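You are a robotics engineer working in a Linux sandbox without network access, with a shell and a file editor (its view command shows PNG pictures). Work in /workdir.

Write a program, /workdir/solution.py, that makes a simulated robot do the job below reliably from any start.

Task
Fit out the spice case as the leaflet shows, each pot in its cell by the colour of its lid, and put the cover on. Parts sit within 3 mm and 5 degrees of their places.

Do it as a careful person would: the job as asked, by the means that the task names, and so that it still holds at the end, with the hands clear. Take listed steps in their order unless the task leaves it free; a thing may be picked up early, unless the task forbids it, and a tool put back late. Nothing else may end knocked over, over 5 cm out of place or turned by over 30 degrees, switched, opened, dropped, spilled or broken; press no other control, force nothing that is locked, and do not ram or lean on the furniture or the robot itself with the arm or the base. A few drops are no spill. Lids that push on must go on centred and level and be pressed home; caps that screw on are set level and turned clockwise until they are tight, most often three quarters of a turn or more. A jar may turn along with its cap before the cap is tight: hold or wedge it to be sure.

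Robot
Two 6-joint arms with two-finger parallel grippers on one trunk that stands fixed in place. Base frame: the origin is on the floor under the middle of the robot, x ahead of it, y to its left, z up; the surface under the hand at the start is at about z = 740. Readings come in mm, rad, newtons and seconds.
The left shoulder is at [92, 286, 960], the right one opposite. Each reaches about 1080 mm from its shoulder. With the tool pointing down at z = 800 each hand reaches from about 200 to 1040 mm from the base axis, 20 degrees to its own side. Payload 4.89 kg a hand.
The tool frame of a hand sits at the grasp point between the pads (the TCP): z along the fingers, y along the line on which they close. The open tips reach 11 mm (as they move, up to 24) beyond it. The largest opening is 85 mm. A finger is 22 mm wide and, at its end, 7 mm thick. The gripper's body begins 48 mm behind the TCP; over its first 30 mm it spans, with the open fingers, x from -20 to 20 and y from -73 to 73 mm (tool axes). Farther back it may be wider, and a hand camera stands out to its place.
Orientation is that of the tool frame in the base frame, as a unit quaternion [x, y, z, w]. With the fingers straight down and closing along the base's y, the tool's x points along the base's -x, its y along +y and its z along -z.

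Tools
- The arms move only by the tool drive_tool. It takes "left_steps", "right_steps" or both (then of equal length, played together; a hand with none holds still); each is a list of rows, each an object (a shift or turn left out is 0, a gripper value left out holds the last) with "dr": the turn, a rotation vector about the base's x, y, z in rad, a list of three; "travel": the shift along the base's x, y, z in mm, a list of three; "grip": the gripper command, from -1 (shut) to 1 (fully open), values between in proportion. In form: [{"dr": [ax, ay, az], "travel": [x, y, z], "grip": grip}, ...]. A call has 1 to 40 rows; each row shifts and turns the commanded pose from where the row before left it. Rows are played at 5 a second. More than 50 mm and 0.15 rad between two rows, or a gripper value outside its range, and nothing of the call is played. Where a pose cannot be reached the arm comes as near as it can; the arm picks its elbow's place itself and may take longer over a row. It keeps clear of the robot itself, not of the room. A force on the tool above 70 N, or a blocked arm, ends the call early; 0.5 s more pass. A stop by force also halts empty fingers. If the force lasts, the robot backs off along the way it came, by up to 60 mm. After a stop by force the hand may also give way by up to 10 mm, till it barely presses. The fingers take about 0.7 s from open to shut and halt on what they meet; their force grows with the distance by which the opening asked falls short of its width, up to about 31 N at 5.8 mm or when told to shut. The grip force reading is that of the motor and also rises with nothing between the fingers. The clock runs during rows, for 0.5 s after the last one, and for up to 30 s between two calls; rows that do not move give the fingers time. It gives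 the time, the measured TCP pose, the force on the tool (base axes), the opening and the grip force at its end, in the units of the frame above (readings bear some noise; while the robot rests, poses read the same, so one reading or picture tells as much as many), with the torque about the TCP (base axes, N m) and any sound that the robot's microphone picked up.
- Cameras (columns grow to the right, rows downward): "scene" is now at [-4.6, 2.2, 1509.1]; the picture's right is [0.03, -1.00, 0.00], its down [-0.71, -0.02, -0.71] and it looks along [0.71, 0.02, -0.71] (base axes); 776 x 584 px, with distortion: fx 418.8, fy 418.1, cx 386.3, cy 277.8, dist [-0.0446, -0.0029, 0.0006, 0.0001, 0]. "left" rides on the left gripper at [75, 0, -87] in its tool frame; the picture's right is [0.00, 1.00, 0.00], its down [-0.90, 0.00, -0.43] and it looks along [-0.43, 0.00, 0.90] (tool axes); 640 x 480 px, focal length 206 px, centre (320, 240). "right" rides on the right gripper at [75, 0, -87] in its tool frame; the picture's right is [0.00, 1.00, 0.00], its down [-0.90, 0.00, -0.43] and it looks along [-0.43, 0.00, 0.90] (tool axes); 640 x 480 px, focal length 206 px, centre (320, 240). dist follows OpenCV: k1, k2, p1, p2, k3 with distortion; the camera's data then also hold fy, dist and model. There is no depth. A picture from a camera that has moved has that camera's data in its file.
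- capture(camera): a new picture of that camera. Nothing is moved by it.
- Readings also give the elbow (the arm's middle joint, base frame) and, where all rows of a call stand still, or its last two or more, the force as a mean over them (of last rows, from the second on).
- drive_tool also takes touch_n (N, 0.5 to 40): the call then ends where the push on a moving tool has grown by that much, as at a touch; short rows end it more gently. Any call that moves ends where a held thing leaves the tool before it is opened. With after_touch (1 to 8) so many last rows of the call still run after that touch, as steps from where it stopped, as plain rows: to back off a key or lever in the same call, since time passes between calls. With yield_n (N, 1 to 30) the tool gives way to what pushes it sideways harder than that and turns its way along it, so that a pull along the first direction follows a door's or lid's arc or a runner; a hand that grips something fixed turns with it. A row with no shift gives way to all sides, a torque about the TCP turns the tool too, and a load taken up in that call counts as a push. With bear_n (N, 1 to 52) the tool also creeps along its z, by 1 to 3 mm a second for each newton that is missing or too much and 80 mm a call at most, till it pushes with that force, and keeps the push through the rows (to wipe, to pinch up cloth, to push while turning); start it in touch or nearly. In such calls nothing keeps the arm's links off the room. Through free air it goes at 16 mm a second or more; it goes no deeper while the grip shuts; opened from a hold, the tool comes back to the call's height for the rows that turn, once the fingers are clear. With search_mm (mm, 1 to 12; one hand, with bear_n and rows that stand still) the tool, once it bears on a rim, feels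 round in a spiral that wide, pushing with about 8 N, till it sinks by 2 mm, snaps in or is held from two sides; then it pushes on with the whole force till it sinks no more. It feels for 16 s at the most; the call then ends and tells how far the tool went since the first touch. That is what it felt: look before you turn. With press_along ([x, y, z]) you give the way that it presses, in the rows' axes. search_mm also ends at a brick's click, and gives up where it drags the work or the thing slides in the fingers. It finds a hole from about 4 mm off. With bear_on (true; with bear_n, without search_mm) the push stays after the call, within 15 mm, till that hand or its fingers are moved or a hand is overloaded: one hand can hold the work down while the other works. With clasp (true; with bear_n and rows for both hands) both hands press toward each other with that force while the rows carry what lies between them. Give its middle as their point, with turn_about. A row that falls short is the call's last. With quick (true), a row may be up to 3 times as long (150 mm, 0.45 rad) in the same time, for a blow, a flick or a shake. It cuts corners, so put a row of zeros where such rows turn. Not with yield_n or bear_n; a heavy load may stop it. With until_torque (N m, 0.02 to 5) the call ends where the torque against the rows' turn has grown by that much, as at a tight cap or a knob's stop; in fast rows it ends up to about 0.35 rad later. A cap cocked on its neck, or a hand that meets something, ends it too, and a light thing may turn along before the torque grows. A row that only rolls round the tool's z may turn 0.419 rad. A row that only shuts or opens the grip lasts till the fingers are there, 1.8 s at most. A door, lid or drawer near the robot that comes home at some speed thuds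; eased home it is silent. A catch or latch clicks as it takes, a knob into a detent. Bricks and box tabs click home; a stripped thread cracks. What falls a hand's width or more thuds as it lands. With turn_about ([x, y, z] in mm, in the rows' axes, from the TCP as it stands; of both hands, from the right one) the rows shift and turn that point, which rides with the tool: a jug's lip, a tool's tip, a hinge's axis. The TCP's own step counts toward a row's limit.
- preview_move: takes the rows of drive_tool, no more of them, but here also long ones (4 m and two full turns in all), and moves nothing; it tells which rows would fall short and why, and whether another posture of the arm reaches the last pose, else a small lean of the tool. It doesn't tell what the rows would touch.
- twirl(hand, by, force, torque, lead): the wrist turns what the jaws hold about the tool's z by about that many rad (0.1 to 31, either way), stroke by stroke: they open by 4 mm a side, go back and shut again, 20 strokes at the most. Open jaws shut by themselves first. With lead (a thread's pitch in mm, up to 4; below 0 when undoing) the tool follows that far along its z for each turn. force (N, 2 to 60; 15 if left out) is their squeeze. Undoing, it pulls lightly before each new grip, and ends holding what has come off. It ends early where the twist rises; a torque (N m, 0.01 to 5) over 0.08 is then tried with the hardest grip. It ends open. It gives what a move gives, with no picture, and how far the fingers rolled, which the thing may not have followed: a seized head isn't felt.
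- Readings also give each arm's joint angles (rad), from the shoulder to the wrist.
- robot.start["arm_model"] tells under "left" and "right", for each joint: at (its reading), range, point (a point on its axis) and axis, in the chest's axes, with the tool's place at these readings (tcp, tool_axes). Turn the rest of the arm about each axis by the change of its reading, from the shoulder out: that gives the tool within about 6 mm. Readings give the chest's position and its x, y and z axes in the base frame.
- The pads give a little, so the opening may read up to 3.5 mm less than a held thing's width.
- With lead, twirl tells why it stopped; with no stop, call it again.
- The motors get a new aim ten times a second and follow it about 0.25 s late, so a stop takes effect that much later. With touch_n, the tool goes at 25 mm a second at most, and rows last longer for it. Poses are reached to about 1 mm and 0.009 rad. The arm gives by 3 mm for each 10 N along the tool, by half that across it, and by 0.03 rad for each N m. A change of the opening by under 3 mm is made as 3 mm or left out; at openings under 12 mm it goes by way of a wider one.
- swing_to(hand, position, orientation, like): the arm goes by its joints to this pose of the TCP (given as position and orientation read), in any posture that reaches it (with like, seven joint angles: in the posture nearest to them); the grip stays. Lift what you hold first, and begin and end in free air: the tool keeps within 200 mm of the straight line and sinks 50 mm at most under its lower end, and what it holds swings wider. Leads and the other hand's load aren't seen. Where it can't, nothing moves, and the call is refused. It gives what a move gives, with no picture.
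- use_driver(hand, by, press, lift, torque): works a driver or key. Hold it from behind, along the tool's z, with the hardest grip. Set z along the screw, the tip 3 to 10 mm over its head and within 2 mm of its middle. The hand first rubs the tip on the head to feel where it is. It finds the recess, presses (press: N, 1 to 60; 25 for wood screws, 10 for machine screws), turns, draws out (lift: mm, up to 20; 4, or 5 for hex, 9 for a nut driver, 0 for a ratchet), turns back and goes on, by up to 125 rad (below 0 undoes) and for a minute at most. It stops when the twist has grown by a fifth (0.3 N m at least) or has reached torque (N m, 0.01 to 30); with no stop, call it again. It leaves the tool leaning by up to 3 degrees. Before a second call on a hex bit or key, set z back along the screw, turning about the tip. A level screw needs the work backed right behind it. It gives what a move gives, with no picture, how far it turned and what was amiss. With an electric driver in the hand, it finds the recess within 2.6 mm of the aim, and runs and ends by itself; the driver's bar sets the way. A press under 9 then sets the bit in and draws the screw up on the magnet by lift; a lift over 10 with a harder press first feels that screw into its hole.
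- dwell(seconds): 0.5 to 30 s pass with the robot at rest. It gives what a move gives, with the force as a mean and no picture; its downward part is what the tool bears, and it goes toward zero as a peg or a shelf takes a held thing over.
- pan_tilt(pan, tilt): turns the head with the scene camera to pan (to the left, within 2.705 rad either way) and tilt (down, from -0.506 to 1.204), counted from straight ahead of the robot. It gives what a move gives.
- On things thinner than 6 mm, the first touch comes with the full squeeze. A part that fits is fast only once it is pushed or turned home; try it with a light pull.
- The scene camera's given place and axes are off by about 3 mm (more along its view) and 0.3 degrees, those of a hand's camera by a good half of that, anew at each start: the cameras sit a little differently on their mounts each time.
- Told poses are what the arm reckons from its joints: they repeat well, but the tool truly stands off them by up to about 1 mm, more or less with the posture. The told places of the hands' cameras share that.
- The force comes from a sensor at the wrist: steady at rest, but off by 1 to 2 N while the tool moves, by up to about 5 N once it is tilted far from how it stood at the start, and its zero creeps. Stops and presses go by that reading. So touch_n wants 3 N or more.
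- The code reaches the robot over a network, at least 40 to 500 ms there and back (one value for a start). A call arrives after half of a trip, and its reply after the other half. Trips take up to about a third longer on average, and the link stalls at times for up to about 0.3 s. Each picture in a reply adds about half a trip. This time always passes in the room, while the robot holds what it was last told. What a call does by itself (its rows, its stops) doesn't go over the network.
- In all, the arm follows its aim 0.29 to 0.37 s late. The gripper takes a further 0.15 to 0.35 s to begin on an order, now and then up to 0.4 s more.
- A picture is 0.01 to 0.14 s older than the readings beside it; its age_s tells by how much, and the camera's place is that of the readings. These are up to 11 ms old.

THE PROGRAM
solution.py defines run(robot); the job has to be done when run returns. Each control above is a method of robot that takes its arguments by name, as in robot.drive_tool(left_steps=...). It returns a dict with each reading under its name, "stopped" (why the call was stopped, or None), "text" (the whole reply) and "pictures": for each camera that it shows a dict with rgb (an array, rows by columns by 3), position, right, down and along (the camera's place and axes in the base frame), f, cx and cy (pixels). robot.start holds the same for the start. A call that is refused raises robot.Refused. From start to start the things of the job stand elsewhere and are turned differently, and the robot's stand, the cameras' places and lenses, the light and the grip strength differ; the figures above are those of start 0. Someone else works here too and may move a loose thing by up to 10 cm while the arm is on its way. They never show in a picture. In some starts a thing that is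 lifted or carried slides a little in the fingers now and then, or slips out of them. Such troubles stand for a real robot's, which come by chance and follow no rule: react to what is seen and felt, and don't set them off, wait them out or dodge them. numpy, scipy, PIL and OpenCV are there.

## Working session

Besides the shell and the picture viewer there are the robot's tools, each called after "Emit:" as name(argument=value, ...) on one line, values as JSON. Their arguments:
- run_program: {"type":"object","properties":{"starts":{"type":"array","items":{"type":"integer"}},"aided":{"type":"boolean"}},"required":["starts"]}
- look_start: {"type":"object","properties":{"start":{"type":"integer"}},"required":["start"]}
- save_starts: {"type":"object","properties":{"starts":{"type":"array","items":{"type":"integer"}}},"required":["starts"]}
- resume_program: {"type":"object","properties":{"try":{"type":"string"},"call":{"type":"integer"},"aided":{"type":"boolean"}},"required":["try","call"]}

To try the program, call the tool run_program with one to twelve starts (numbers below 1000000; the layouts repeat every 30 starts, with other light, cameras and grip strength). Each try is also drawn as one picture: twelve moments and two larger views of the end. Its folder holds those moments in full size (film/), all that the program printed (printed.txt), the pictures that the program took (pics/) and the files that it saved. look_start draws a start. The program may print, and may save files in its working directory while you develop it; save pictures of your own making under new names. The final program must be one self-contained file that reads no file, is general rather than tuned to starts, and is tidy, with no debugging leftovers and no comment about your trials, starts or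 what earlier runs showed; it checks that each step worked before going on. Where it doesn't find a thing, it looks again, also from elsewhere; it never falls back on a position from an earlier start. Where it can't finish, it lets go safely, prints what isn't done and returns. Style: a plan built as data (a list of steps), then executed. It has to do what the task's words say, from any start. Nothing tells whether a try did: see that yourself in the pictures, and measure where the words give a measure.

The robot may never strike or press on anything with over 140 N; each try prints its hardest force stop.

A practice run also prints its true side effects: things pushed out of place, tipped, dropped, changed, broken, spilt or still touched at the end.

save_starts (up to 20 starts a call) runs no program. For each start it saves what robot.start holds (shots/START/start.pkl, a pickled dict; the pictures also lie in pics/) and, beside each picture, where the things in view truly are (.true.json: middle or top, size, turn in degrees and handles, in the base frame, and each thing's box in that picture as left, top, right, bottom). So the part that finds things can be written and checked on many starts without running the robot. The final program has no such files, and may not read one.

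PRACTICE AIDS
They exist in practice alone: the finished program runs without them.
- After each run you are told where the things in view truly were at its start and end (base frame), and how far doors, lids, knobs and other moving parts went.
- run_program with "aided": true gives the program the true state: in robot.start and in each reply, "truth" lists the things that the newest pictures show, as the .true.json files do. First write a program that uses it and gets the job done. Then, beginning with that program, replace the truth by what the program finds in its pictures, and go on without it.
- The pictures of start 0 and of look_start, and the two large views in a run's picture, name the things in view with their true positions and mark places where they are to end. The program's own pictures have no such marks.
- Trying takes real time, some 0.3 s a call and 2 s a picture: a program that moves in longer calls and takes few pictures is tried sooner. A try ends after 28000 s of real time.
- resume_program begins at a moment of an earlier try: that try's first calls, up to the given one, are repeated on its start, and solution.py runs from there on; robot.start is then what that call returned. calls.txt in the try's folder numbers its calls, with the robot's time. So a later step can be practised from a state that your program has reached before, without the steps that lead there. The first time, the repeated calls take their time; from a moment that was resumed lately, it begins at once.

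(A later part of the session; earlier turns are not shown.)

```bash
cd /workdir && python3 - <<'E'
import cv2,glob,numpy as np
fs=sorted(glob.glob('runs/042_start27/pics/*.png'),key=lambda s:int(s.split('/')[-1][:3]))
fs=[f for f in fs if 562<=int(f.split('/')[-1][:3])<=600]
ims=[]
for f in fs:
    im=cv2.resize(cv2.imread(f),(480,360)); cv2.putText(im,f.split('/')[-1],(4,18),0,0.6,(0,255,255),2); ims.append(im)
while len(ims)%4: ims.append(ims[0]*0)
cv2.imwrite('/tmp/m.png',np.vstack([np.hstack(ims[i:i+4]) for i in range(0,len(ims),4)]))
fs=sorted(glob.glob('runs/042_start27/pics/*.png'),key=lambda s:int(s.split('/')[-1][:3]))
print([f.split('/')[-1] for f in fs if 'scene' in f])
E
```

```text
['000_scene.png', '004_scene.png', '029_scene.png', '048_scene.png', '576_scene.png', '609_scene.png']
```

```bash
cd /workdir && sed -n 480,1100p src/4_job.py | head -c 29000
```

```text
                cost = tilt_cost + 4 * abs(lean) + put_cost + strain(hand, start)
                if cost < least:
                    gap = self.room(hand, how.opening, thing)
                    cost += 12 * ramp(gap, 14, 0) ** 2
                    if gap > 1.5 + 2 * len(thing.misses) and cost < least:
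                        best = Carry(arm, how.width, how.opening, pick, hold, turn, seating, cost)
                        least = cost
        return best

    def best_carry(self, thing, start, goal, seatings):
        ways = [self.plan_carry(arm, thing, start, goal, seatings) for arm in self.arms]
        return min(filter(None, ways), key=lambda way: way.cost, default=None)

    def free_spots(self, thing):
        """Places on the bare table, in easy reach of both arms, where a thing can stand."""
        step = 4
        grid = square_grid(self.table.pose[:2, 3], 700, step)
        ground = np.dstack([grid, np.full(grid.shape[:2], TABLE + 10)])
        planes = [view.level(grid, TABLE) for view in self.overview]
        bare = np.max([bare_table(cv2.blur(rgb, (2, 2))) * seen for rgb, seen in planes], 0) > 0.5
        bare &= self.table.covers(ground, -25) & (grid[..., 0] < self.far_limit)
        for other in self.things:
            bare &= ~other.covers(ground, 3)
        room = step * cv2.distanceTransform(np.uint8(bare), cv2.DIST_L2, 5)
        farthest = np.max([norm(grid - arm.shoulder[:2], axis=-1) for arm in self.arms], 0)
        extent, is_round, spots = thing.shape.extent, thing.shape.kind == "pot", []
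        for yaw in (0,) if is_round else range(0, 180, 15):
            ground_plan = np.abs(square_grid((0, 0), norm(extent), step) @ pose(yaw=yaw)[:2, :2])
            gap = cv2.erode(room, np.uint8((ground_plan <= extent).all(-1)))
            gap = np.minimum(gap, room - 20)
            merit = np.where(gap > 6, np.minimum(gap, 35) - 0.3 * np.maximum(farthest - 850, 0)
                             - 0.02 * norm(grid - self.case.pose[:2, 3], axis=-1), -np.inf)
            for _ in range(8 if is_round else 2):
                peak = np.unravel_index(merit.argmax(), merit.shape)
                if merit[peak] > -50:
                    spots.append((merit[peak], pose(*grid[peak], TABLE, yaw)))
                merit[norm(grid - grid[peak], axis=-1) < 40] = -np.inf
        return [spot for _, spot in best_first(spots)]

    def plan_relay(self, thing, goal, limit):
        """A carry to a spot from which the other arm takes the thing on more easily."""
        how = HANDLING[thing.shape.kind]
        for spot in self.free_spots(thing)[:8]:
            first = self.best_carry(thing, thing.pose, spot, how.turns)
            second = self.best_carry(thing, spot, goal, how.seatings)
            if first and second and first.arm is not second.arm and second.cost < limit:
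                return first, spot
        return None

    def in_reach(self, shift=()):
        """Whether the places still to be filled are in easy reach, now or after a shift."""
        def reached(step):
            how, goal = HANDLING[self.shapes[step.part].kind], self.case.pose @ step.place
            stops = [at_height(shifted(at, *shift), CLEAR) for at in (goal, self.ledge(how, goal))]
            return any(all(arm.reaches(at @ how.hand(0, turn + flip, tilt)) for at in stops)
                       for tilt, arm, turn, flip in product(
                           (0, 10, -10, 20, -20), self.arms, how.seatings, (0, 180)))

        return all(map(reached, self.plan[len(self.fitted):]))

    def plan_draw(self):
        """The shortest way to draw the case into reach by one of its walls."""
        case, arm = self.case, self.nearest_arm(self.case.pose)
        walls = [case.pose @ pose(yaw=turn) @ pose(y=half - WALL_GRIP.width / 2)
                 for turn, half in zip((90, 180, 270, 0), cycle(case.shape.extent))]
        hands = [wall @ WALL_GRIP.hand(x, turn, 0)
                 for wall, x, turn in product(walls, WALL_GRIP.places, WALL_GRIP.turns)]
        for length, turn in product((20, 32, 44, 60, 80, 100), (0, 25, -25, 50, -50)):
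            inward = -pose(yaw=arm.posture(case.pose)[0] + turn)[:3, 0]
            shift = length * inward
            if self.in_reach(shift - 8 * inward) and self.has_way(case, shift, 2):
                hands.sort(key=lambda hand: abs(arm.posture(hand)[2]) / 9 - hand[:3, 3] @ inward)
                for hand in hands:
                    if all(self.allows(arm, end, WALL_GRIP.opening, case)
                           for end in (hand, shifted(hand, *shift))):
                        return arm, hand, shift
        return None

    # ------------------------------------------------------------ handling things

    def draw_case(self, arm, hand, shift):
        before = self.case.pose
        view = self.look_from(arm, at_height(hand, HOVER + 30), WALL_GRIP.opening)
        if not self.track_case(view) or apart(before, self.case.pose) > 4:
            raise Trouble("the case is not where it was")
        arm.move(shifted(hand, z=35), pace=SLOW)
        arm.grasp(hand, WALL_GRIP.width)
        try:
            arm.move(shifted(hand, *shift), pace=CREEP, touch=25, settle=2)
        finally:
            self.case.move_to(shifted(before, *(arm.hand - hand)[:2, 3]), self.fitted)
            self.let_go(arm)

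    def pick_up(self, thing, carry):
        """Grip a thing and lift it clear.  Returns False if it turns out to have been moved."""
        arm = carry.arm
        expected = thing.pose = thing.pose @ pose(yaw=carry.turn)
        over = at_height(expected @ carry.pick, hover_over(thing))
        self.confirm([self.look_from(arm, over, carry.opening)], thing)
        hand = thing.pose @ carry.pick
        if (apart(expected, thing.pose) > 8 or norm(turn_between(expected, thing.pose)) > 0.15
                or not arm.reaches(hand, 2)):
            thing.inspected = False
            return False
        poised = backed_off(hand, max(32, over[2, 3] - 25 - hand[2, 3]))
        arm.move(poised, pace=SLOW)
        thing.misses += (hand,)
        try:
            arm.grasp(hand, carry.width)
        except Trouble:
            arm.move(poised, pace=SLOW)
            raise
        thing.misses = ()
        self.vacated = [thing.pose] if thing.pose[2, 3] < TABLE + RACK - 3 else []
        off = (inv(thing.pose) @ arm.hand - carry.pick)[:3, 3] * (1 - np.abs(carry.hold[:3, 1]))
        arm.hold(thing, arm.hand @ inv(shifted(carry.hold, *off)))
        return True

    def way_up(self, thing):
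        """The shifts that raise a thing to the height of travel.  From the table's edge it is
        drawn in as soon as there is room."""
        foot, shift = apply(thing.pose, thing.shape.footprint), np.zeros(3)
        inward = np.array([(9, 0, 0), (7, 7, 0), (7, -7, 0)])
        for rise in np.linspace(0, CLEAR - thing.pose[2, 3], 10)[1:]:
            shift = np.array([*shift[:2], rise])
            yield shift
            while shift[0] < 70 and not self.table.covers(foot + shift - (55, 0, 0)).all():
                steps = [step for step in inward if self.has_way(thing, shift + 1.6 * step, 5)]
                if not steps:
                    break
                shift = shift + steps[0]
                yield shift

    def bring_over(self, arm, goal):
        """Carry the held thing over a place; long things turn only on the robot's side of it."""
        if arm.held.pose[2, 3] < CLEAR - 10:
            arm.move(*(shifted(arm.aim, *shift) for shift in self.way_up(arm.held)), pace=SLOW)
        target = at_height(goal, CLEAR) @ inv(arm.grip)
        waypoints = [target]
        if arm.held.shape.extent[0] > 50 and apart(arm.aim, target) > 50:
            limit = self.case.pose[0, 3] - 30
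            waypoints[:0] = [shifted(end, x=min(limit - end[0, 3], 0)) for end in (arm.aim, target)]
        arm.move(*waypoints, pace=STEADY, settle=2)

    def measure_held(self, arm, view, squared=False):
        """See how a thing sits in the fingers; unless just squared, it may have slid or swung."""
        thing, how = arm.held, HANDLING[arm.held.shape.kind]
        taken = arm.hand @ arm.first_grip

        def attempt(start, play, doubt):
            thing.pose = start
            foot = [Thing("foot", pot_foot_shape(), start)] if thing.shape.kind == "pot" else []
            support = fit([view], thing, (), play, (12, 6, 3, 2, 2), how.pivot, foot)
            return support - doubt - 0.15 * (thing.pose[2, 3] > taken[2, 3] + 2.5), thing.pose

        ranking = [attempt(taken, np.multiply(how.play, (1, 1, 0.1, 1, 0.1, 1)), 0)]
        if not squared and ranking[0][0] < 0.9:
            for slide, swing in product((0, 5, 10, 15, 20), (0, -7, 7)):
                start = turned(shifted(taken, z=-slide), how.pivot, pitch=swing)
                ranking.append(attempt(start, how.play, 0.1 + 0.005 * abs(swing)))
        support, place = max(ranking, key=lambda pair: pair[0])
        if support > 0.35:
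            arm.grip = inv(arm.hand) @ place
        thing.pose = arm.hand @ arm.grip
        if support <= 0.35:
            raise Trouble(f"the {thing.name} does not sit in the fingers as it should")

    def measure_swing(self, arm):
        """By how much the held thing has swung in the fingers since it was last measured."""
        held = arm.held
        probe = Thing(held.name, held.shape, held.pose)
        fit([self.look(arm)], probe, (), (1e-4, 0.3, 1e-4, 1e-4, 0.1, 0.003), (6, 3, 2),
            HANDLING[held.shape.kind].pivot)
        return np.degrees(turn_between(held.pose, probe.pose) @ held.pose[:3, 1])

    def allow_for_slide(self, arm, top):
        """A held thing that touches down higher than the top beneath it has slid by that much."""
        if arm.held.pose[2, 3] > top + 2.5:
            arm.hold(arm.held, at_height(arm.held.pose, top))

    def square_up(self, arm, ledge):
        """Press a long thing on the case, so that it sits level and at a known height."""
        thing = arm.held
        arm.move(at_height(ledge, CLEAR - 20) @ inv(arm.grip), pace=SLOW)
        if not arm.move(shifted(ledge, z=-9 - arm.sag) @ inv(arm.grip), pace=CREEP, touch=9):
            raise Trouble(f"the {thing.name} did not meet the case")
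        slope = np.degrees(np.arcsin(thing.pose[2, 0]))
        level = turned(thing.pose, HANDLING[thing.shape.kind].pivot, pitch=slope)
        arm.hold(thing, at_height(level, ledge[2, 3]))
        arm.move(shifted(ledge, z=16) @ inv(arm.grip), pace=SLOW, settle=1)

    def line_up(self, arm, target):
        """Bring the held thing to a pose, making up for what the arm falls short by."""
        how = HANDLING[arm.held.shape.kind]
        wanted = target @ inv(arm.grip)
        arm.move(wanted, pace=CREEP, settle=3)
        for tolerance in how.clearance * np.array([0.5, 0.5, 0.6, 0.7, 0.8, 1.0]):
            miss = inv(target) @ arm.held.pose
            askew = abs(miss[1, 0]) * how.length > 2 * tolerance
            if np.abs(miss[:2, 3]).max() < tolerance and not askew:
                break
            x, y = 0.5 * (target - arm.held.pose)[:2, 3]
            step = np.array([x, y, 0, 0, 0, -0.5 * miss[1, 0] * askew])
            aim = nudge(step, wanted[:3, 3]) @ arm.aim
            arm.move(shifted(aim, z=2), aim, pace=CREEP, settle=3)

    def feel_in(self, arm, goal):
        """Lower a divider a little past each edge that can catch it.  A caught end pushes back
        or swings up.  Returns that end (1 or -1; 0 for none) and whether its side was caught."""
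        free_force, free_moment = arm.force, arm.moment
        for height, sideways in HANDLING[arm.held.shape.kind].catches:
            drop = arm.held.pose[2, 3] - (goal[2, 3] + height - 5)
            stopped = arm.move(shifted(arm.aim, z=-drop), pace=CREEP, touch=14, settle=4)
            tipping = (arm.moment - free_moment) @ goal[:3, 1]
            swing = self.measure_swing(arm) if arm.held.name == "long divider" else 0
            if stopped or (arm.force - free_force)[2] + 10 * abs(tipping) > 3 or abs(swing) > 1.3:
                return (1 if 10 * tipping + swing < 0 else -1), sideways
        return 0, False

    def lower(self, arm, goal):
        """Lower the held thing till it rests on something; returns its height over the goal."""
        drop = arm.held.pose[2, 3] - goal[2, 3] + arm.sag + 6
        arm.move(shifted(arm.aim, z=-drop), pace=CREEP, touch=6)
        return arm.held.pose[2, 3] - goal[2, 3]

    def let_go(self, arm):
        width = arm.opening
        arm.held = None
        arm.set_opening(width + 9)
        free = backed_off(arm.aim, 30)
        arm.move(free, at_height(free, max(HOVER, free[2, 3] + 10)), pace=SLOW, settle=1)

    def set_down(self, arm, spot):
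        """Put the held thing on the table; unless seen in the fingers, it may have slid down."""
        thing, leeway = arm.held, 20
        self.bring_over(arm, spot)
        if not thing.is_stray:
            with suppress(Trouble):
                self.measure_held(arm, self.look(arm))
                leeway = 5
        arm.move(at_height(spot, CLEAR - 5) @ inv(arm.grip), pace=SLOW)
        if not arm.move(shifted(spot, z=8) @ inv(arm.grip), pace=5, touch=4):
            self.lower(arm, spot)
        if thing.pose[2, 3] > spot[2, 3] + leeway:
            raise Trouble(f"something is in the way where the {thing.name} was to stand")
        self.let_go(arm)

    def sight(self, arm, squared=False):
        """Measure the held thing and the case in one picture; tells if the case has kept still."""
        if self.is_covered():
            return True
        view, before = self.look(arm), self.case.pose
        self.measure_held(arm, view, squared)
        if not self.track_case(view):
            raise Trouble("the case is not where it was")
        return apart(before, self.case.pose) < 6

    def come_down(self, arm, place):
        """Bring the held thing to just over its place, both measured anew; returns that place."""
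        how = HANDLING[arm.held.shape.kind]
        for _ in range(5):
            self.bring_over(arm, self.case.pose @ place)
            if not self.sight(arm):
                continue
            goal = self.case.pose @ place
            mouth, ledge = shifted(goal, z=how.entry + 8), self.ledge(how, goal)
            if not all(arm.reaches(stop @ inv(arm.grip), 2) for stop in (mouth, ledge)):
                raise Trouble(f"the place of the {arm.held.name} has got out of reach")
            if how.ledge:
                self.square_up(arm, ledge)
            else:
                arm.move(at_height(goal, CLEAR - 10) @ inv(arm.grip), pace=SLOW)
            if arm.move(mouth @ inv(arm.grip), pace=5, touch=4):
                self.allow_for_slide(arm, goal[2, 3] + how.entry)
            elif self.sight(arm, squared=bool(how.ledge)):
                return self.case.pose @ place
        raise Trouble(f"the {arm.held.name} does not come down to its place")

    def slot_in(self, arm, place):
        """Work a divider into its slots, aiming each new try away from what caught the last."""
        how = HANDLING[arm.held.shape.kind]
        along, aside = 0.0, {-1: 0.0, 1: 0.0}
        sidesteps = {end: cycle((0.7, -0.7, 1.4, -1.4, 0)) for end in aside}
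        for _ in range(9):
            goal = self.come_down(arm, place)
            twist = np.degrees((aside[1] - aside[-1]) / (2 * how.length))
            self.line_up(arm, goal @ pose(along, (aside[1] + aside[-1]) / 2, how.entry + 3, twist))
            end, sideways = self.feel_in(arm, goal)
            if sideways:
                aside[end] = next(sidesteps[end])
            elif end:
                along -= 0.6 * end
            elif self.lower(arm, goal) < 2:
                return
        raise Trouble(f"the {arm.held.name} does not go home")

    def set_in(self, arm, place):
        """Set the held thing into its place, trying a little to each side if it catches."""
        thing, how = arm.held, HANDLING[arm.held.shape.kind]
        for shift in (0, 0), (0, 0), (0, 1), (0, -1), (1, 0), (-1, 0):
            goal = self.come_down(arm, place)
            self.line_up(arm, goal @ pose(*1.5 * how.clearance * np.array(shift), how.entry + 3))
            if self.lower(arm, goal) < 2:
                return
            self.allow_for_slide(arm, goal[2, 3] + how.entry)
            self.sight(arm)
            if thing.pose[2, 3] - goal[2, 3] < how.home:
                return
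        raise Trouble(f"the {thing.name} does not go home")

    def check_seat(self, arm, thing, place):
        """Whether a thing is seen in its place in the case, from here or from another side."""
        how, heading = HANDLING[thing.shape.kind], arm.posture(arm.aim)[0]
        for turn in (None, 0, 90, -90):
            if turn is not None:
                arm.travel(pose(*arm.aim[:3, 3], heading + turn), 85)
            view = self.look(arm)
            self.track_case(view)
            goal = thing.pose = self.case.pose @ place
            support = fit([view], thing, self.things, (how.slack, 3, 1.5, 0.01, 0.02, 0.02),
                          (2 * how.slack - 1, how.slack, 3, 2, 2))
            seen, thing.pose = thing.pose, goal
            if (support > 0.4 and apart(seen, goal) < 3 and norm(turn_between(goal, seen)) < 0.08
                    and -6 < (seen - goal)[2, 3] < min(how.home, 6)):
                return True
        return False

    def put_in(self, arm, place):
        """Bring the held thing home and let go; take it again if it is not seen to sit there."""
        thing, how = arm.held, HANDLING[arm.held.shape.kind]
        insert = self.slot_in if how.catches else self.set_in
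        for last in (False, True):
            insert(arm, place)
            hand = arm.aim
            self.let_go(arm)
            thing.fitted = True
            if self.check_seat(arm, thing, place):
                return
            if last:
                print(f"The {thing.name} was felt to go home, but no picture bears that out.")
                return
            arm.travel(at_height(hand, arm.aim[2, 3]), how.width + 9)
            arm.grasp(hand, how.width)
            arm.hold(thing, thing.pose)

    def landings(self, arm):
        """Places where an arm can set down what it holds, each turned as suits the arm best."""
        def strain(place):
            hand = place @ inv(arm.grip)
            return (arm.posture(hand)[2] / 100) ** 2 + 3 * hand[0, 2]

        thing = arm.held
        turns = range(0, 360, 15 if thing.shape.kind == "pot" else 180)
        for spot in self.vacated + self.free_spots(thing):
            places = [spot @ pose(yaw=turn) for turn in turns]
            places = [place for place in places
                      if self.allows(arm, place @ inv(arm.grip), arm.opening + 9, thing)]
            if places:
                yield min(places, key=strain)

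    def free_hands(self):
        """Set down whatever is still held, and take both hands out of the way."""
        for arm in self.arms:
            for place in islice(self.landings(arm), 6) if arm.held else ():
                with suppress(Trouble):
                    self.set_down(arm, place)
                if not arm.held:
                    break
            if arm.held:
                raise Trouble(f"there is no room to set the {arm.held.name} down")
        self.take_over(None)

    # ------------------------------------------------------------ what has fallen

    def grips_on(self, thing, place):
        """Every grip that an arm can get on a stray thing at a place."""
        grips = [(HANDLING[self.shapes[thing.name].kind], thing.shape.standing, None)]
        grips += LYING_GRIPS.get(thing.shape.kind, ())
        for (grip, frame, attitude), arm in product(grips, self.arms):
            turns = {*grip.turns, grip.turns[0] + 180}
            for x, turn, tilt in product(grip.places, turns, grip.tilts):
                pick = frame @ grip.hand(x, turn, tilt)
                hand = place @ pick
                if (abs(x) < thing.shape.extent[0] and slant_of(hand) < 50
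                        and self.allows(arm, hand, grip.opening, thing)):
                    cost = (slant_of(hand) / 15 + 10 * abs(hand[2, 1]) + abs(tilt) / 10
                            + abs(x) / 30 + grip.tips / 8 + (arm.posture(hand)[2] / 80) ** 2
                            - min(self.room(hand, grip.opening, thing), 8)
                            - 12 * self.seen_through(apply(hand, tip_points(grip.opening)))
                            + sum(20 * ramp(apart(hand, miss), 35, 0) for miss in thing.misses))
                    yield Carry(arm, grip.width, grip.opening, pick, pick,
                                cost=cost, attitude=attitude)

    @staticmethod
    def can_right(thing, carry):
        """Whether a thing can be turned upright from a grip, if need be with the other hand."""
        top_inward = carry.pick[1, 1] * np.sign(carry.arm.shoulder[1]) < -0.5
        return carry.attitude is None or ("divider" in thing.name and top_inward)

    def hand_over(self, giver):
        """Pass a divider that is held by its edges to the other hand, which takes its faces."""
        taker, thing = next(arm for arm in self.arms if arm is not giver), giver.held
        how, side = HANDLING[thing.name], np.sign(giver.shoulder[1])
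        meeting = pose(self.table.pose[0, 3] - 190, 0, TABLE + 150, roll=-45 * side)
        giver.move(at_height(giver.aim, meeting[2, 3]), meeting, pace=STEADY, settle=2)
        held_at = inv(giver.grip)[0, 3]
        upright = thing.pose @ thing.shape.standing
        hand = upright @ how.hand(held_at - np.copysign(60, held_at), 90 + 90 * side, 0)
        taker.travel(hand @ pose(z=60), how.opening + 6)
        try:
            taker.grasp(hand, how.width)
        except Trouble:
            taker.move(hand @ pose(z=60), taker.home)
            raise
        giver.held = None
        taker.hold(thing, thing.pose)
        giver.set_opening(56)
        giver.move(giver.aim @ pose(z=60), pace=SLOW)
        giver.park()
        return taker

    def plan_rescue(self, thing):
        """The best grip from which a stray thing is righted, or laid where that can be done."""
        @cache
        def suits(index):
            return all(any(way.cost < 0 and self.can_right(thing, way)
                           for way in self.grips_on(thing, shifted(spots[index], *error)))
                       for error in ((6, 0), (-3, 5), (-3, -5)))

        spots = [spot @ pose(yaw=turn) for spot in self.free_spots(thing) for turn in (0, 180)]
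        for carry in sorted(self.grips_on(thing, thing.pose),
                            key=lambda way: way.cost - 20 * self.can_right(thing, way)):
            if self.can_right(thing, carry):
                return carry
            for index, spot in enumerate(spots):
                carry.spot = spot @ carry.attitude
                hand = carry.spot @ carry.pick
                if self.allows(carry.arm, hand, carry.opening, thing) and suits(index):
                    return carry
        return None

    def drags(self, thing):
        """The ways in which a stray thing can be drawn along under the shut fingers."""
        body = max(thing.shape.solids, key=lambda solid: solid.half[0])
        middle, yaw = apply(thing.pose, body.middle), yaw_of(thing.pose)
        top = middle[2] + body.half[1:] @ np.abs(thing.pose[2, 1:3])
        hands = [pose(*middle[:2], top, pitch=lean) @ pose(z=fingertip(0), yaw=yaw + turn)
                 for lean, turn in product((0, -12), (0, 90, 180, 270))]
        holds = sorted(product(self.arms, hands),
                       key=lambda pair: abs(pair[0].posture(pair[1])[2]) + 10 * slant_of(pair[1]))
        for length, turn in sorted(product((25, 45, 70, 110, 190), range(0, 360, 45)),
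                                   key=lambda way: way[0] * (2.5 if way[1] % 180 else 1)):
            shift = pose(yaw=yaw + turn)[:3, 0] * length
            stages = [shift * share for share in np.linspace(0, 1, 3 + length // 40)]
            if (self.table.covers(middle + shift, -30)
                    and all(self.has_way(thing, stage, -1) for stage in stages)):
                for arm, hand in holds:
                    if all(self.allows(arm, shifted(hand, *stage), 0, thing) for stage in stages):
                        yield arm, hand, shift
                        break

    def plan_drag(self, thing, legs):
        """The first of so many drags that bring a stray thing to where it can be gripped."""
        start = thing.pose
        for arm, hand, shift in self.drags(thing):
            thing.pose = end = shifted(start, *shift - 10 * unit(shift))
            helps = self.plan_drag(thing, legs - 1) if legs > 1 else any(self.grips_on(thing, end))
            thing.pose = start
            if helps:
                return arm, hand, shift
        return None

    def drag(self, arm, hand, shift):
        self.take_over(arm)
        arm.travel(at_height(hand, max(HOVER, hand[2, 3] + 50)), 0)
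        arm.move(shifted(hand, z=20), pace=SLOW)
        if arm.move(shifted(hand, z=-12), pace=CREEP, touch=4):
            with suppress(Trouble):
                arm.move(shifted(arm.aim, *shift), pace=4, bear_n=6)
        arm.move(shifted(arm.aim, z=50), pace=SLOW, settle=2)
        arm.aim = arm.hand                    # bearing down has shifted it

    def hindrance(self, thing):
        """A loose part that keeps the fingers from a stray thing."""
        near = [(thing.distance(other.spine).min(), other, other.pose) for other in self.things[1:]
                if not other.fitted and not other.is_stray]
        try:
            for gap, other, _ in sorted(near, key=lambda entry: entry[0]):
                other.pose = None
                if gap < 90 and any(self.grips_on(thing, thing.pose)):
                    return other
        finally:
            for _, other, place in near:
                other.pose = place
        raise Trouble(f"the {thing.name} lies where the fingers cannot get at it")

    def move_aside(self, thing, stray):
        """Stand a part well away from a stray one."""
        if len(thing.shape.levels) > 1 and not thing.inspected:
            return self.inspect(thing)
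        for spot in self.free_spots(thing):
            if not stray.covers(spot[:3, 3], 60 + thing.shape.extent[1]):
                carry = self.best_carry(thing, thing.pose, spot, HANDLING[thing.shape.kind].turns)
                if carry:
                    if self.pick_up(thing, carry):
                        self.set_down(carry.arm, spot @ pose(yaw=carry.seating))
                    return None
        raise Trouble(f"the {thing.name} cannot be moved out of the way")

    def stand_up(self, thing, carry):
        """Put a stray thing back on its foot, or first lay it where there is room to do so."""
        arm = carry.arm
        with suppress(Trouble):
            self.pick_up(thing, carry)
        if not arm.held:
            return
        self.vacated = []
        arm.move(shifted(arm.aim, z=max(CLEAR + 10 - thing.spine[:, 2].min(), 15)), pace=SLOW)
        if carry.spot is not None:
            self.set_down(arm, carry.spot)
            return
        if carry.attitude is not None:
            arm = self.hand_over(arm)
        upright = thing.pose @ thing.shape.standing
        thing.shape = self.shapes[thing.name]
        arm.hold(thing, upright @ pose(yaw=yaw_of(inv(upright) @ arm.hand)))
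        self.free_hands()

    def recover(self, stray):
        """Do the next thing that helps a stray part to its foot."""
        if not stray.inspected:
            return self.seek(stray)
        stray.inspected = False
        if carry := self.plan_rescue(stray):
            return self.stand_up(stray, carry)
        if way := self.plan_drag(stray, 1) or self.plan_drag(stray, 2):
            return self.drag(*way)
        return self.move_aside(self.hindrance(stray), stray)

    # ------------------------------------------------------------ the steps

    def carry_out(self, step):
        """Do one step of the plan, and see that it is done."""
        for _ in range(20):
            goal = self.case.pose @ step.place
            if any(part.name == step.part and apart(part.pose, goal) < 9 for part in self.fitted):
                return
            loose = [part for part in self.things if part.name == step.part and not part.fitted]
            if not loose:
                raise Trouble(f"no {step.part} is in sight")
            thing = min(loose, key=lambda part: (not part.is_stray, part.pose[2, 3] > TABLE + 9,
                                                 part.pose[0, 3]))
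            if len(thing.shape.levels) > 1 and not thing.inspected:
                self.inspect(thing)
            if thing.is_stray:
                self.recover(thing)
                continue
            how = HANDLING[thing.shape.kind]
            carry = self.best_carry(thing, thing.pose,
```

```bash
cd /workdir && python3 - <<'E'
import cv2,glob,numpy as np
fs=sorted(glob.glob('runs/042_start27/pics/*.png'),key=lambda s:int(s.split('/')[-1][:3]))
n=lambda f:int(f.split('/')[-1][:3])
fs=[f for f in fs if 545<=n(f)<=560 or 577<=n(f)<=592 or 610<=n(f)<=630]
ims=[]
for f in fs:
    im=cv2.resize(cv2.imread(f),(480,360)); cv2.putText(im,f.split('/')[-1],(4,18),0,0.6,(0,255,255),2); ims.append(im)
while len(ims)%4: ims.append(ims[0]*0)
cv2.imwrite('/tmp/m.png',np.vstack([np.hstack(ims[i:i+4]) for i in range(0,len(ims),4)]))
E
```

```text
(no output)
```

View /tmp/m.png

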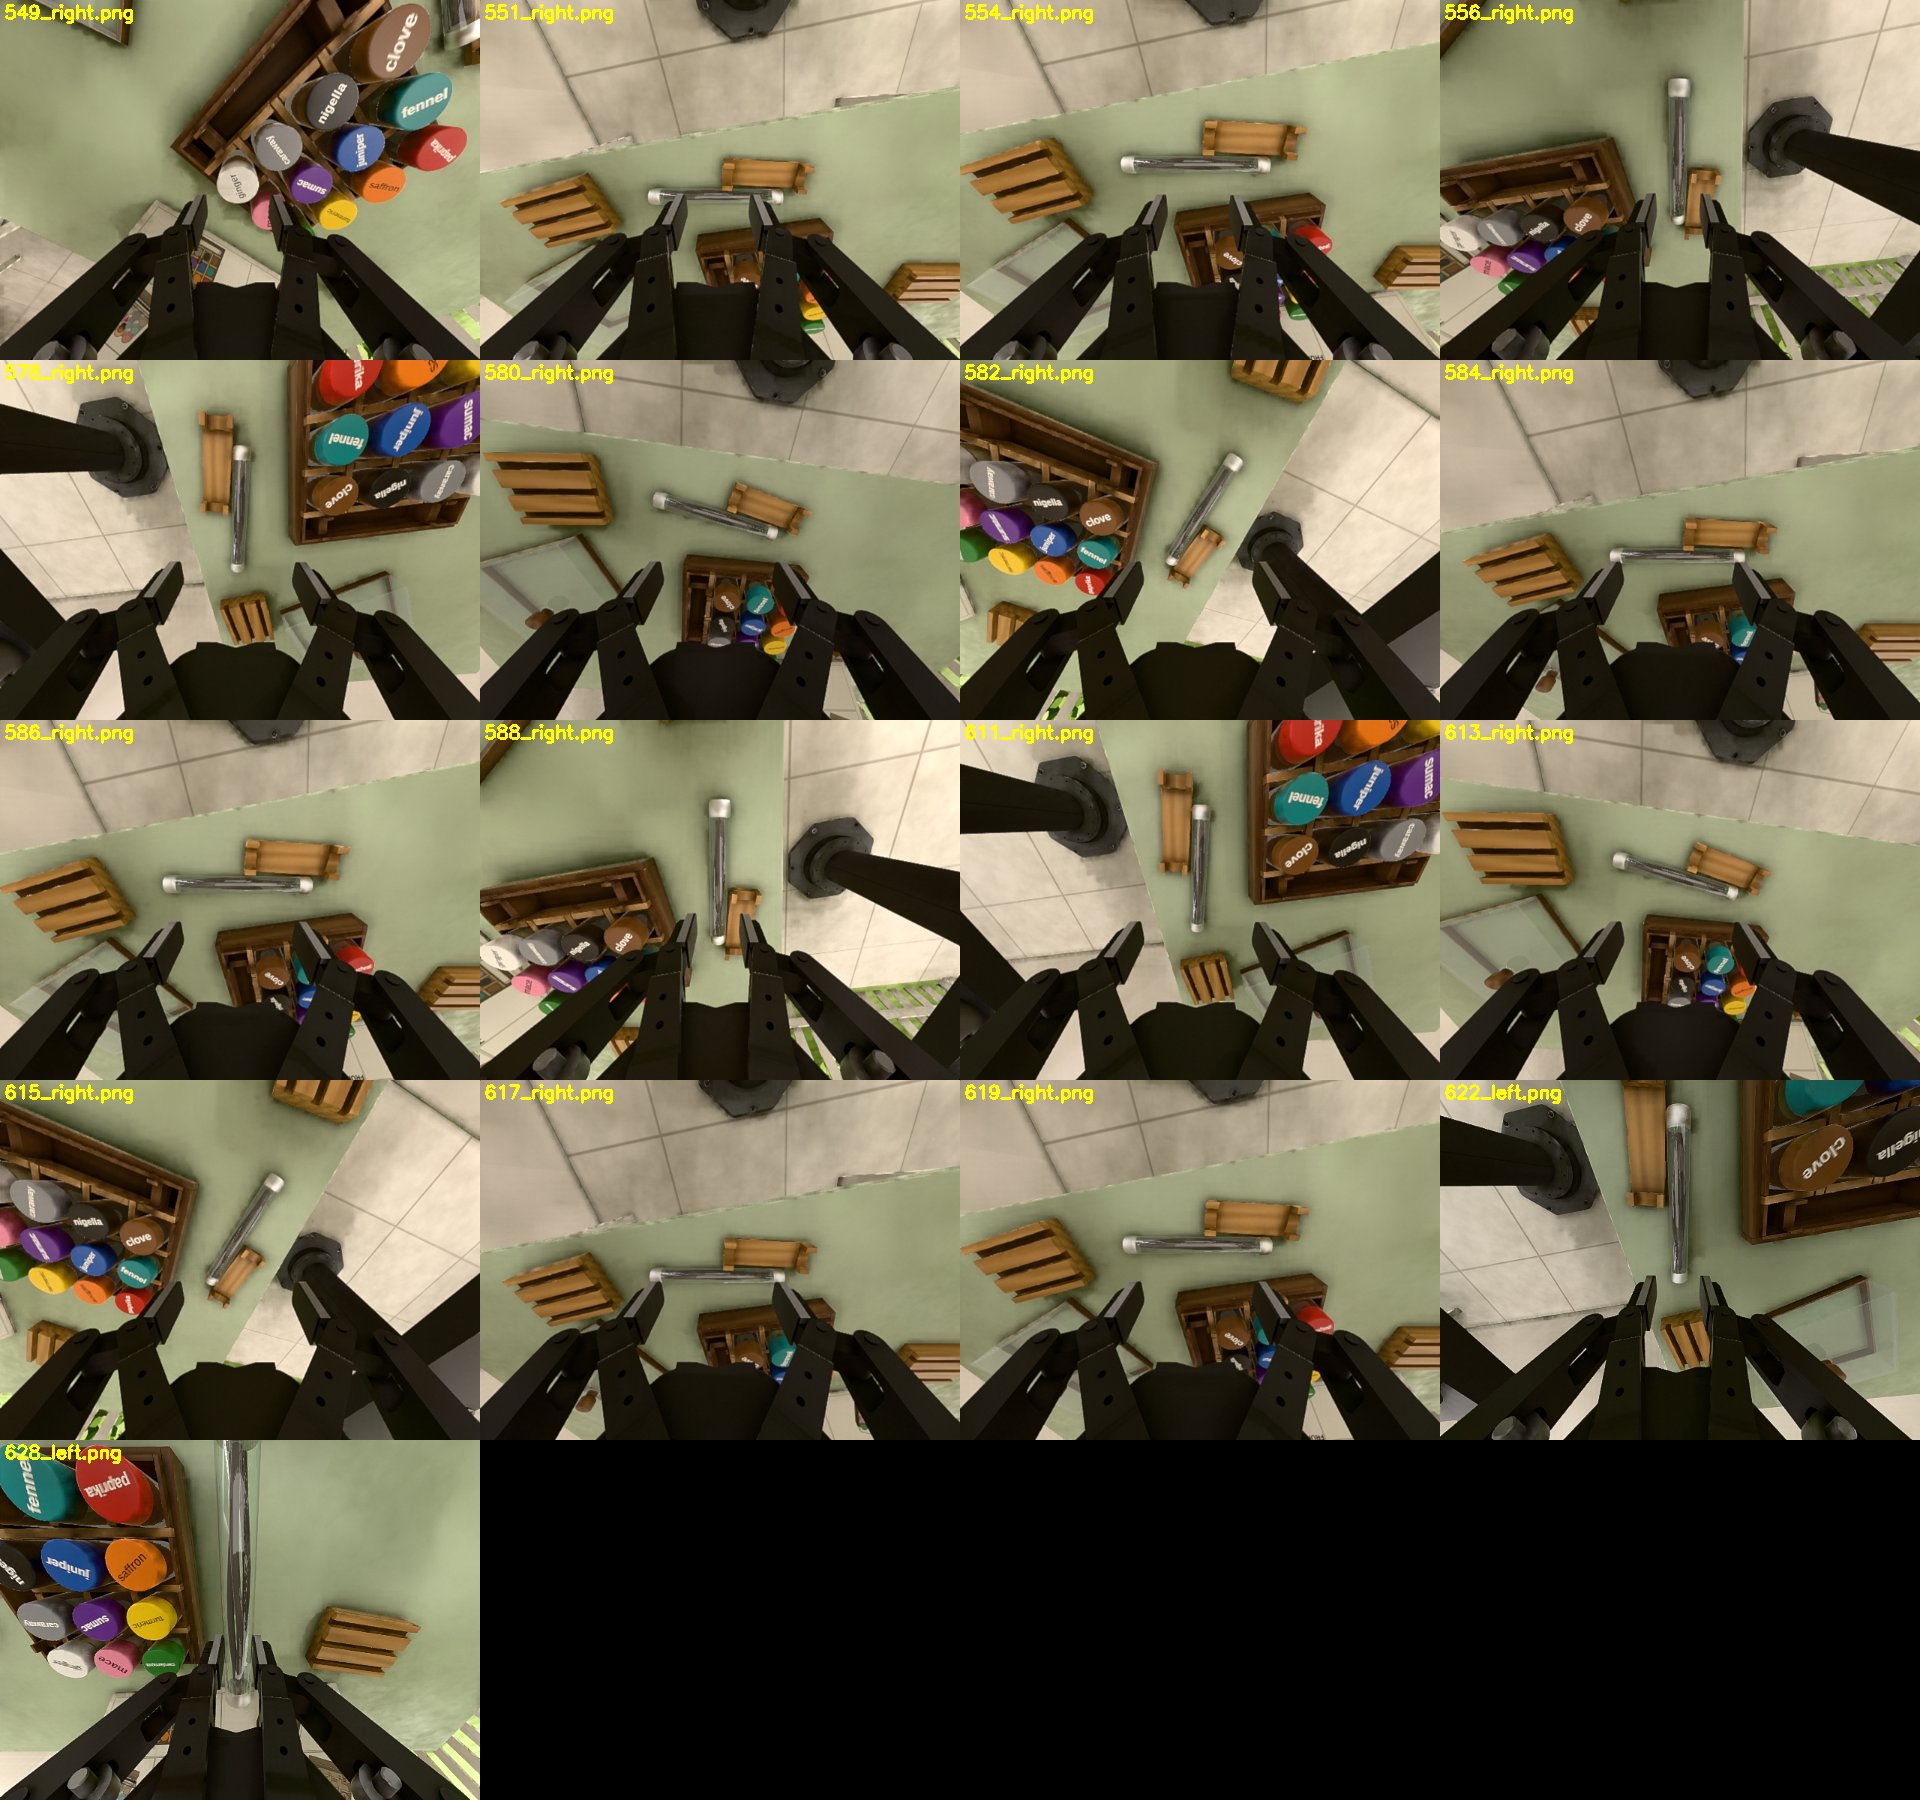

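```bash
cd /workdir && grep -n "def carry_out" src/4_job.py && sed -n '/def carry_out/,/def see_through/p' src/4_job.py
```

```text
1021:    def carry_out(self, step):
    def carry_out(self, step):
        """Do one step of the plan, and see that it is done."""
        for _ in range(20):
            goal = self.case.pose @ step.place
            if any(part.name == step.part and apart(part.pose, goal) < 9 for part in self.fitted):
                return
            loose = [part for part in self.things if part.name == step.part and not part.fitted]
            if not loose:
                raise Trouble(f"no {step.part} is in sight")
            thing = min(loose, key=lambda part: (not part.is_stray, part.pose[2, 3] > TABLE + 9,
                                                 part.pose[0, 3]))
            if len(thing.shape.levels) > 1 and not thing.inspected:
                self.inspect(thing)
            if thing.is_stray:
                self.recover(thing)
                continue
            how = HANDLING[thing.shape.kind]
            carry = self.best_carry(thing, thing.pose, goal, how.seatings)
            awkward = not carry or carry.cost > how.easy_tilt + 4.5
            relay = awkward and self.plan_relay(thing, goal, carry.cost - 4 if carry else np.inf)
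            if relay:
                carry, spot = relay
                if self.pick_up(thing, carry):
                    self.set_down(carry.arm, spot @ pose(yaw=carry.seating))
            elif not carry or len(thing.misses) > 1:      # get it out as after a fall
                stray = thing.as_stray()
                thing.shape, thing.pose, thing.inspected = stray.shape, stray.pose, True
            elif self.pick_up(thing, carry):
                self.put_in(carry.arm, step.place @ pose(yaw=carry.seating))
        raise Trouble(f"the {step.part} does not stay where it is seen")

    def see_through(self, step):
```

```bash
cd /workdir && python3 - <<'E'
import cv2,glob,numpy as np
ims=[]
for s in range(20,30):
    im=cv2.imread(f'runs/042_start{s}/pics/000_scene.png')
    im=cv2.resize(im[110:270,230:560],None,fx=2.8,fy=2.8,interpolation=cv2.INTER_CUBIC)
    cv2.putText(im,str(s),(4,18),0,0.6,(0,255,255),2); ims.append(im)
cv2.imwrite('/tmp/m.png',np.vstack([np.hstack(ims[i:i+2]) for i in range(0,len(ims),2)]))
E
```

```text
(no output)
```

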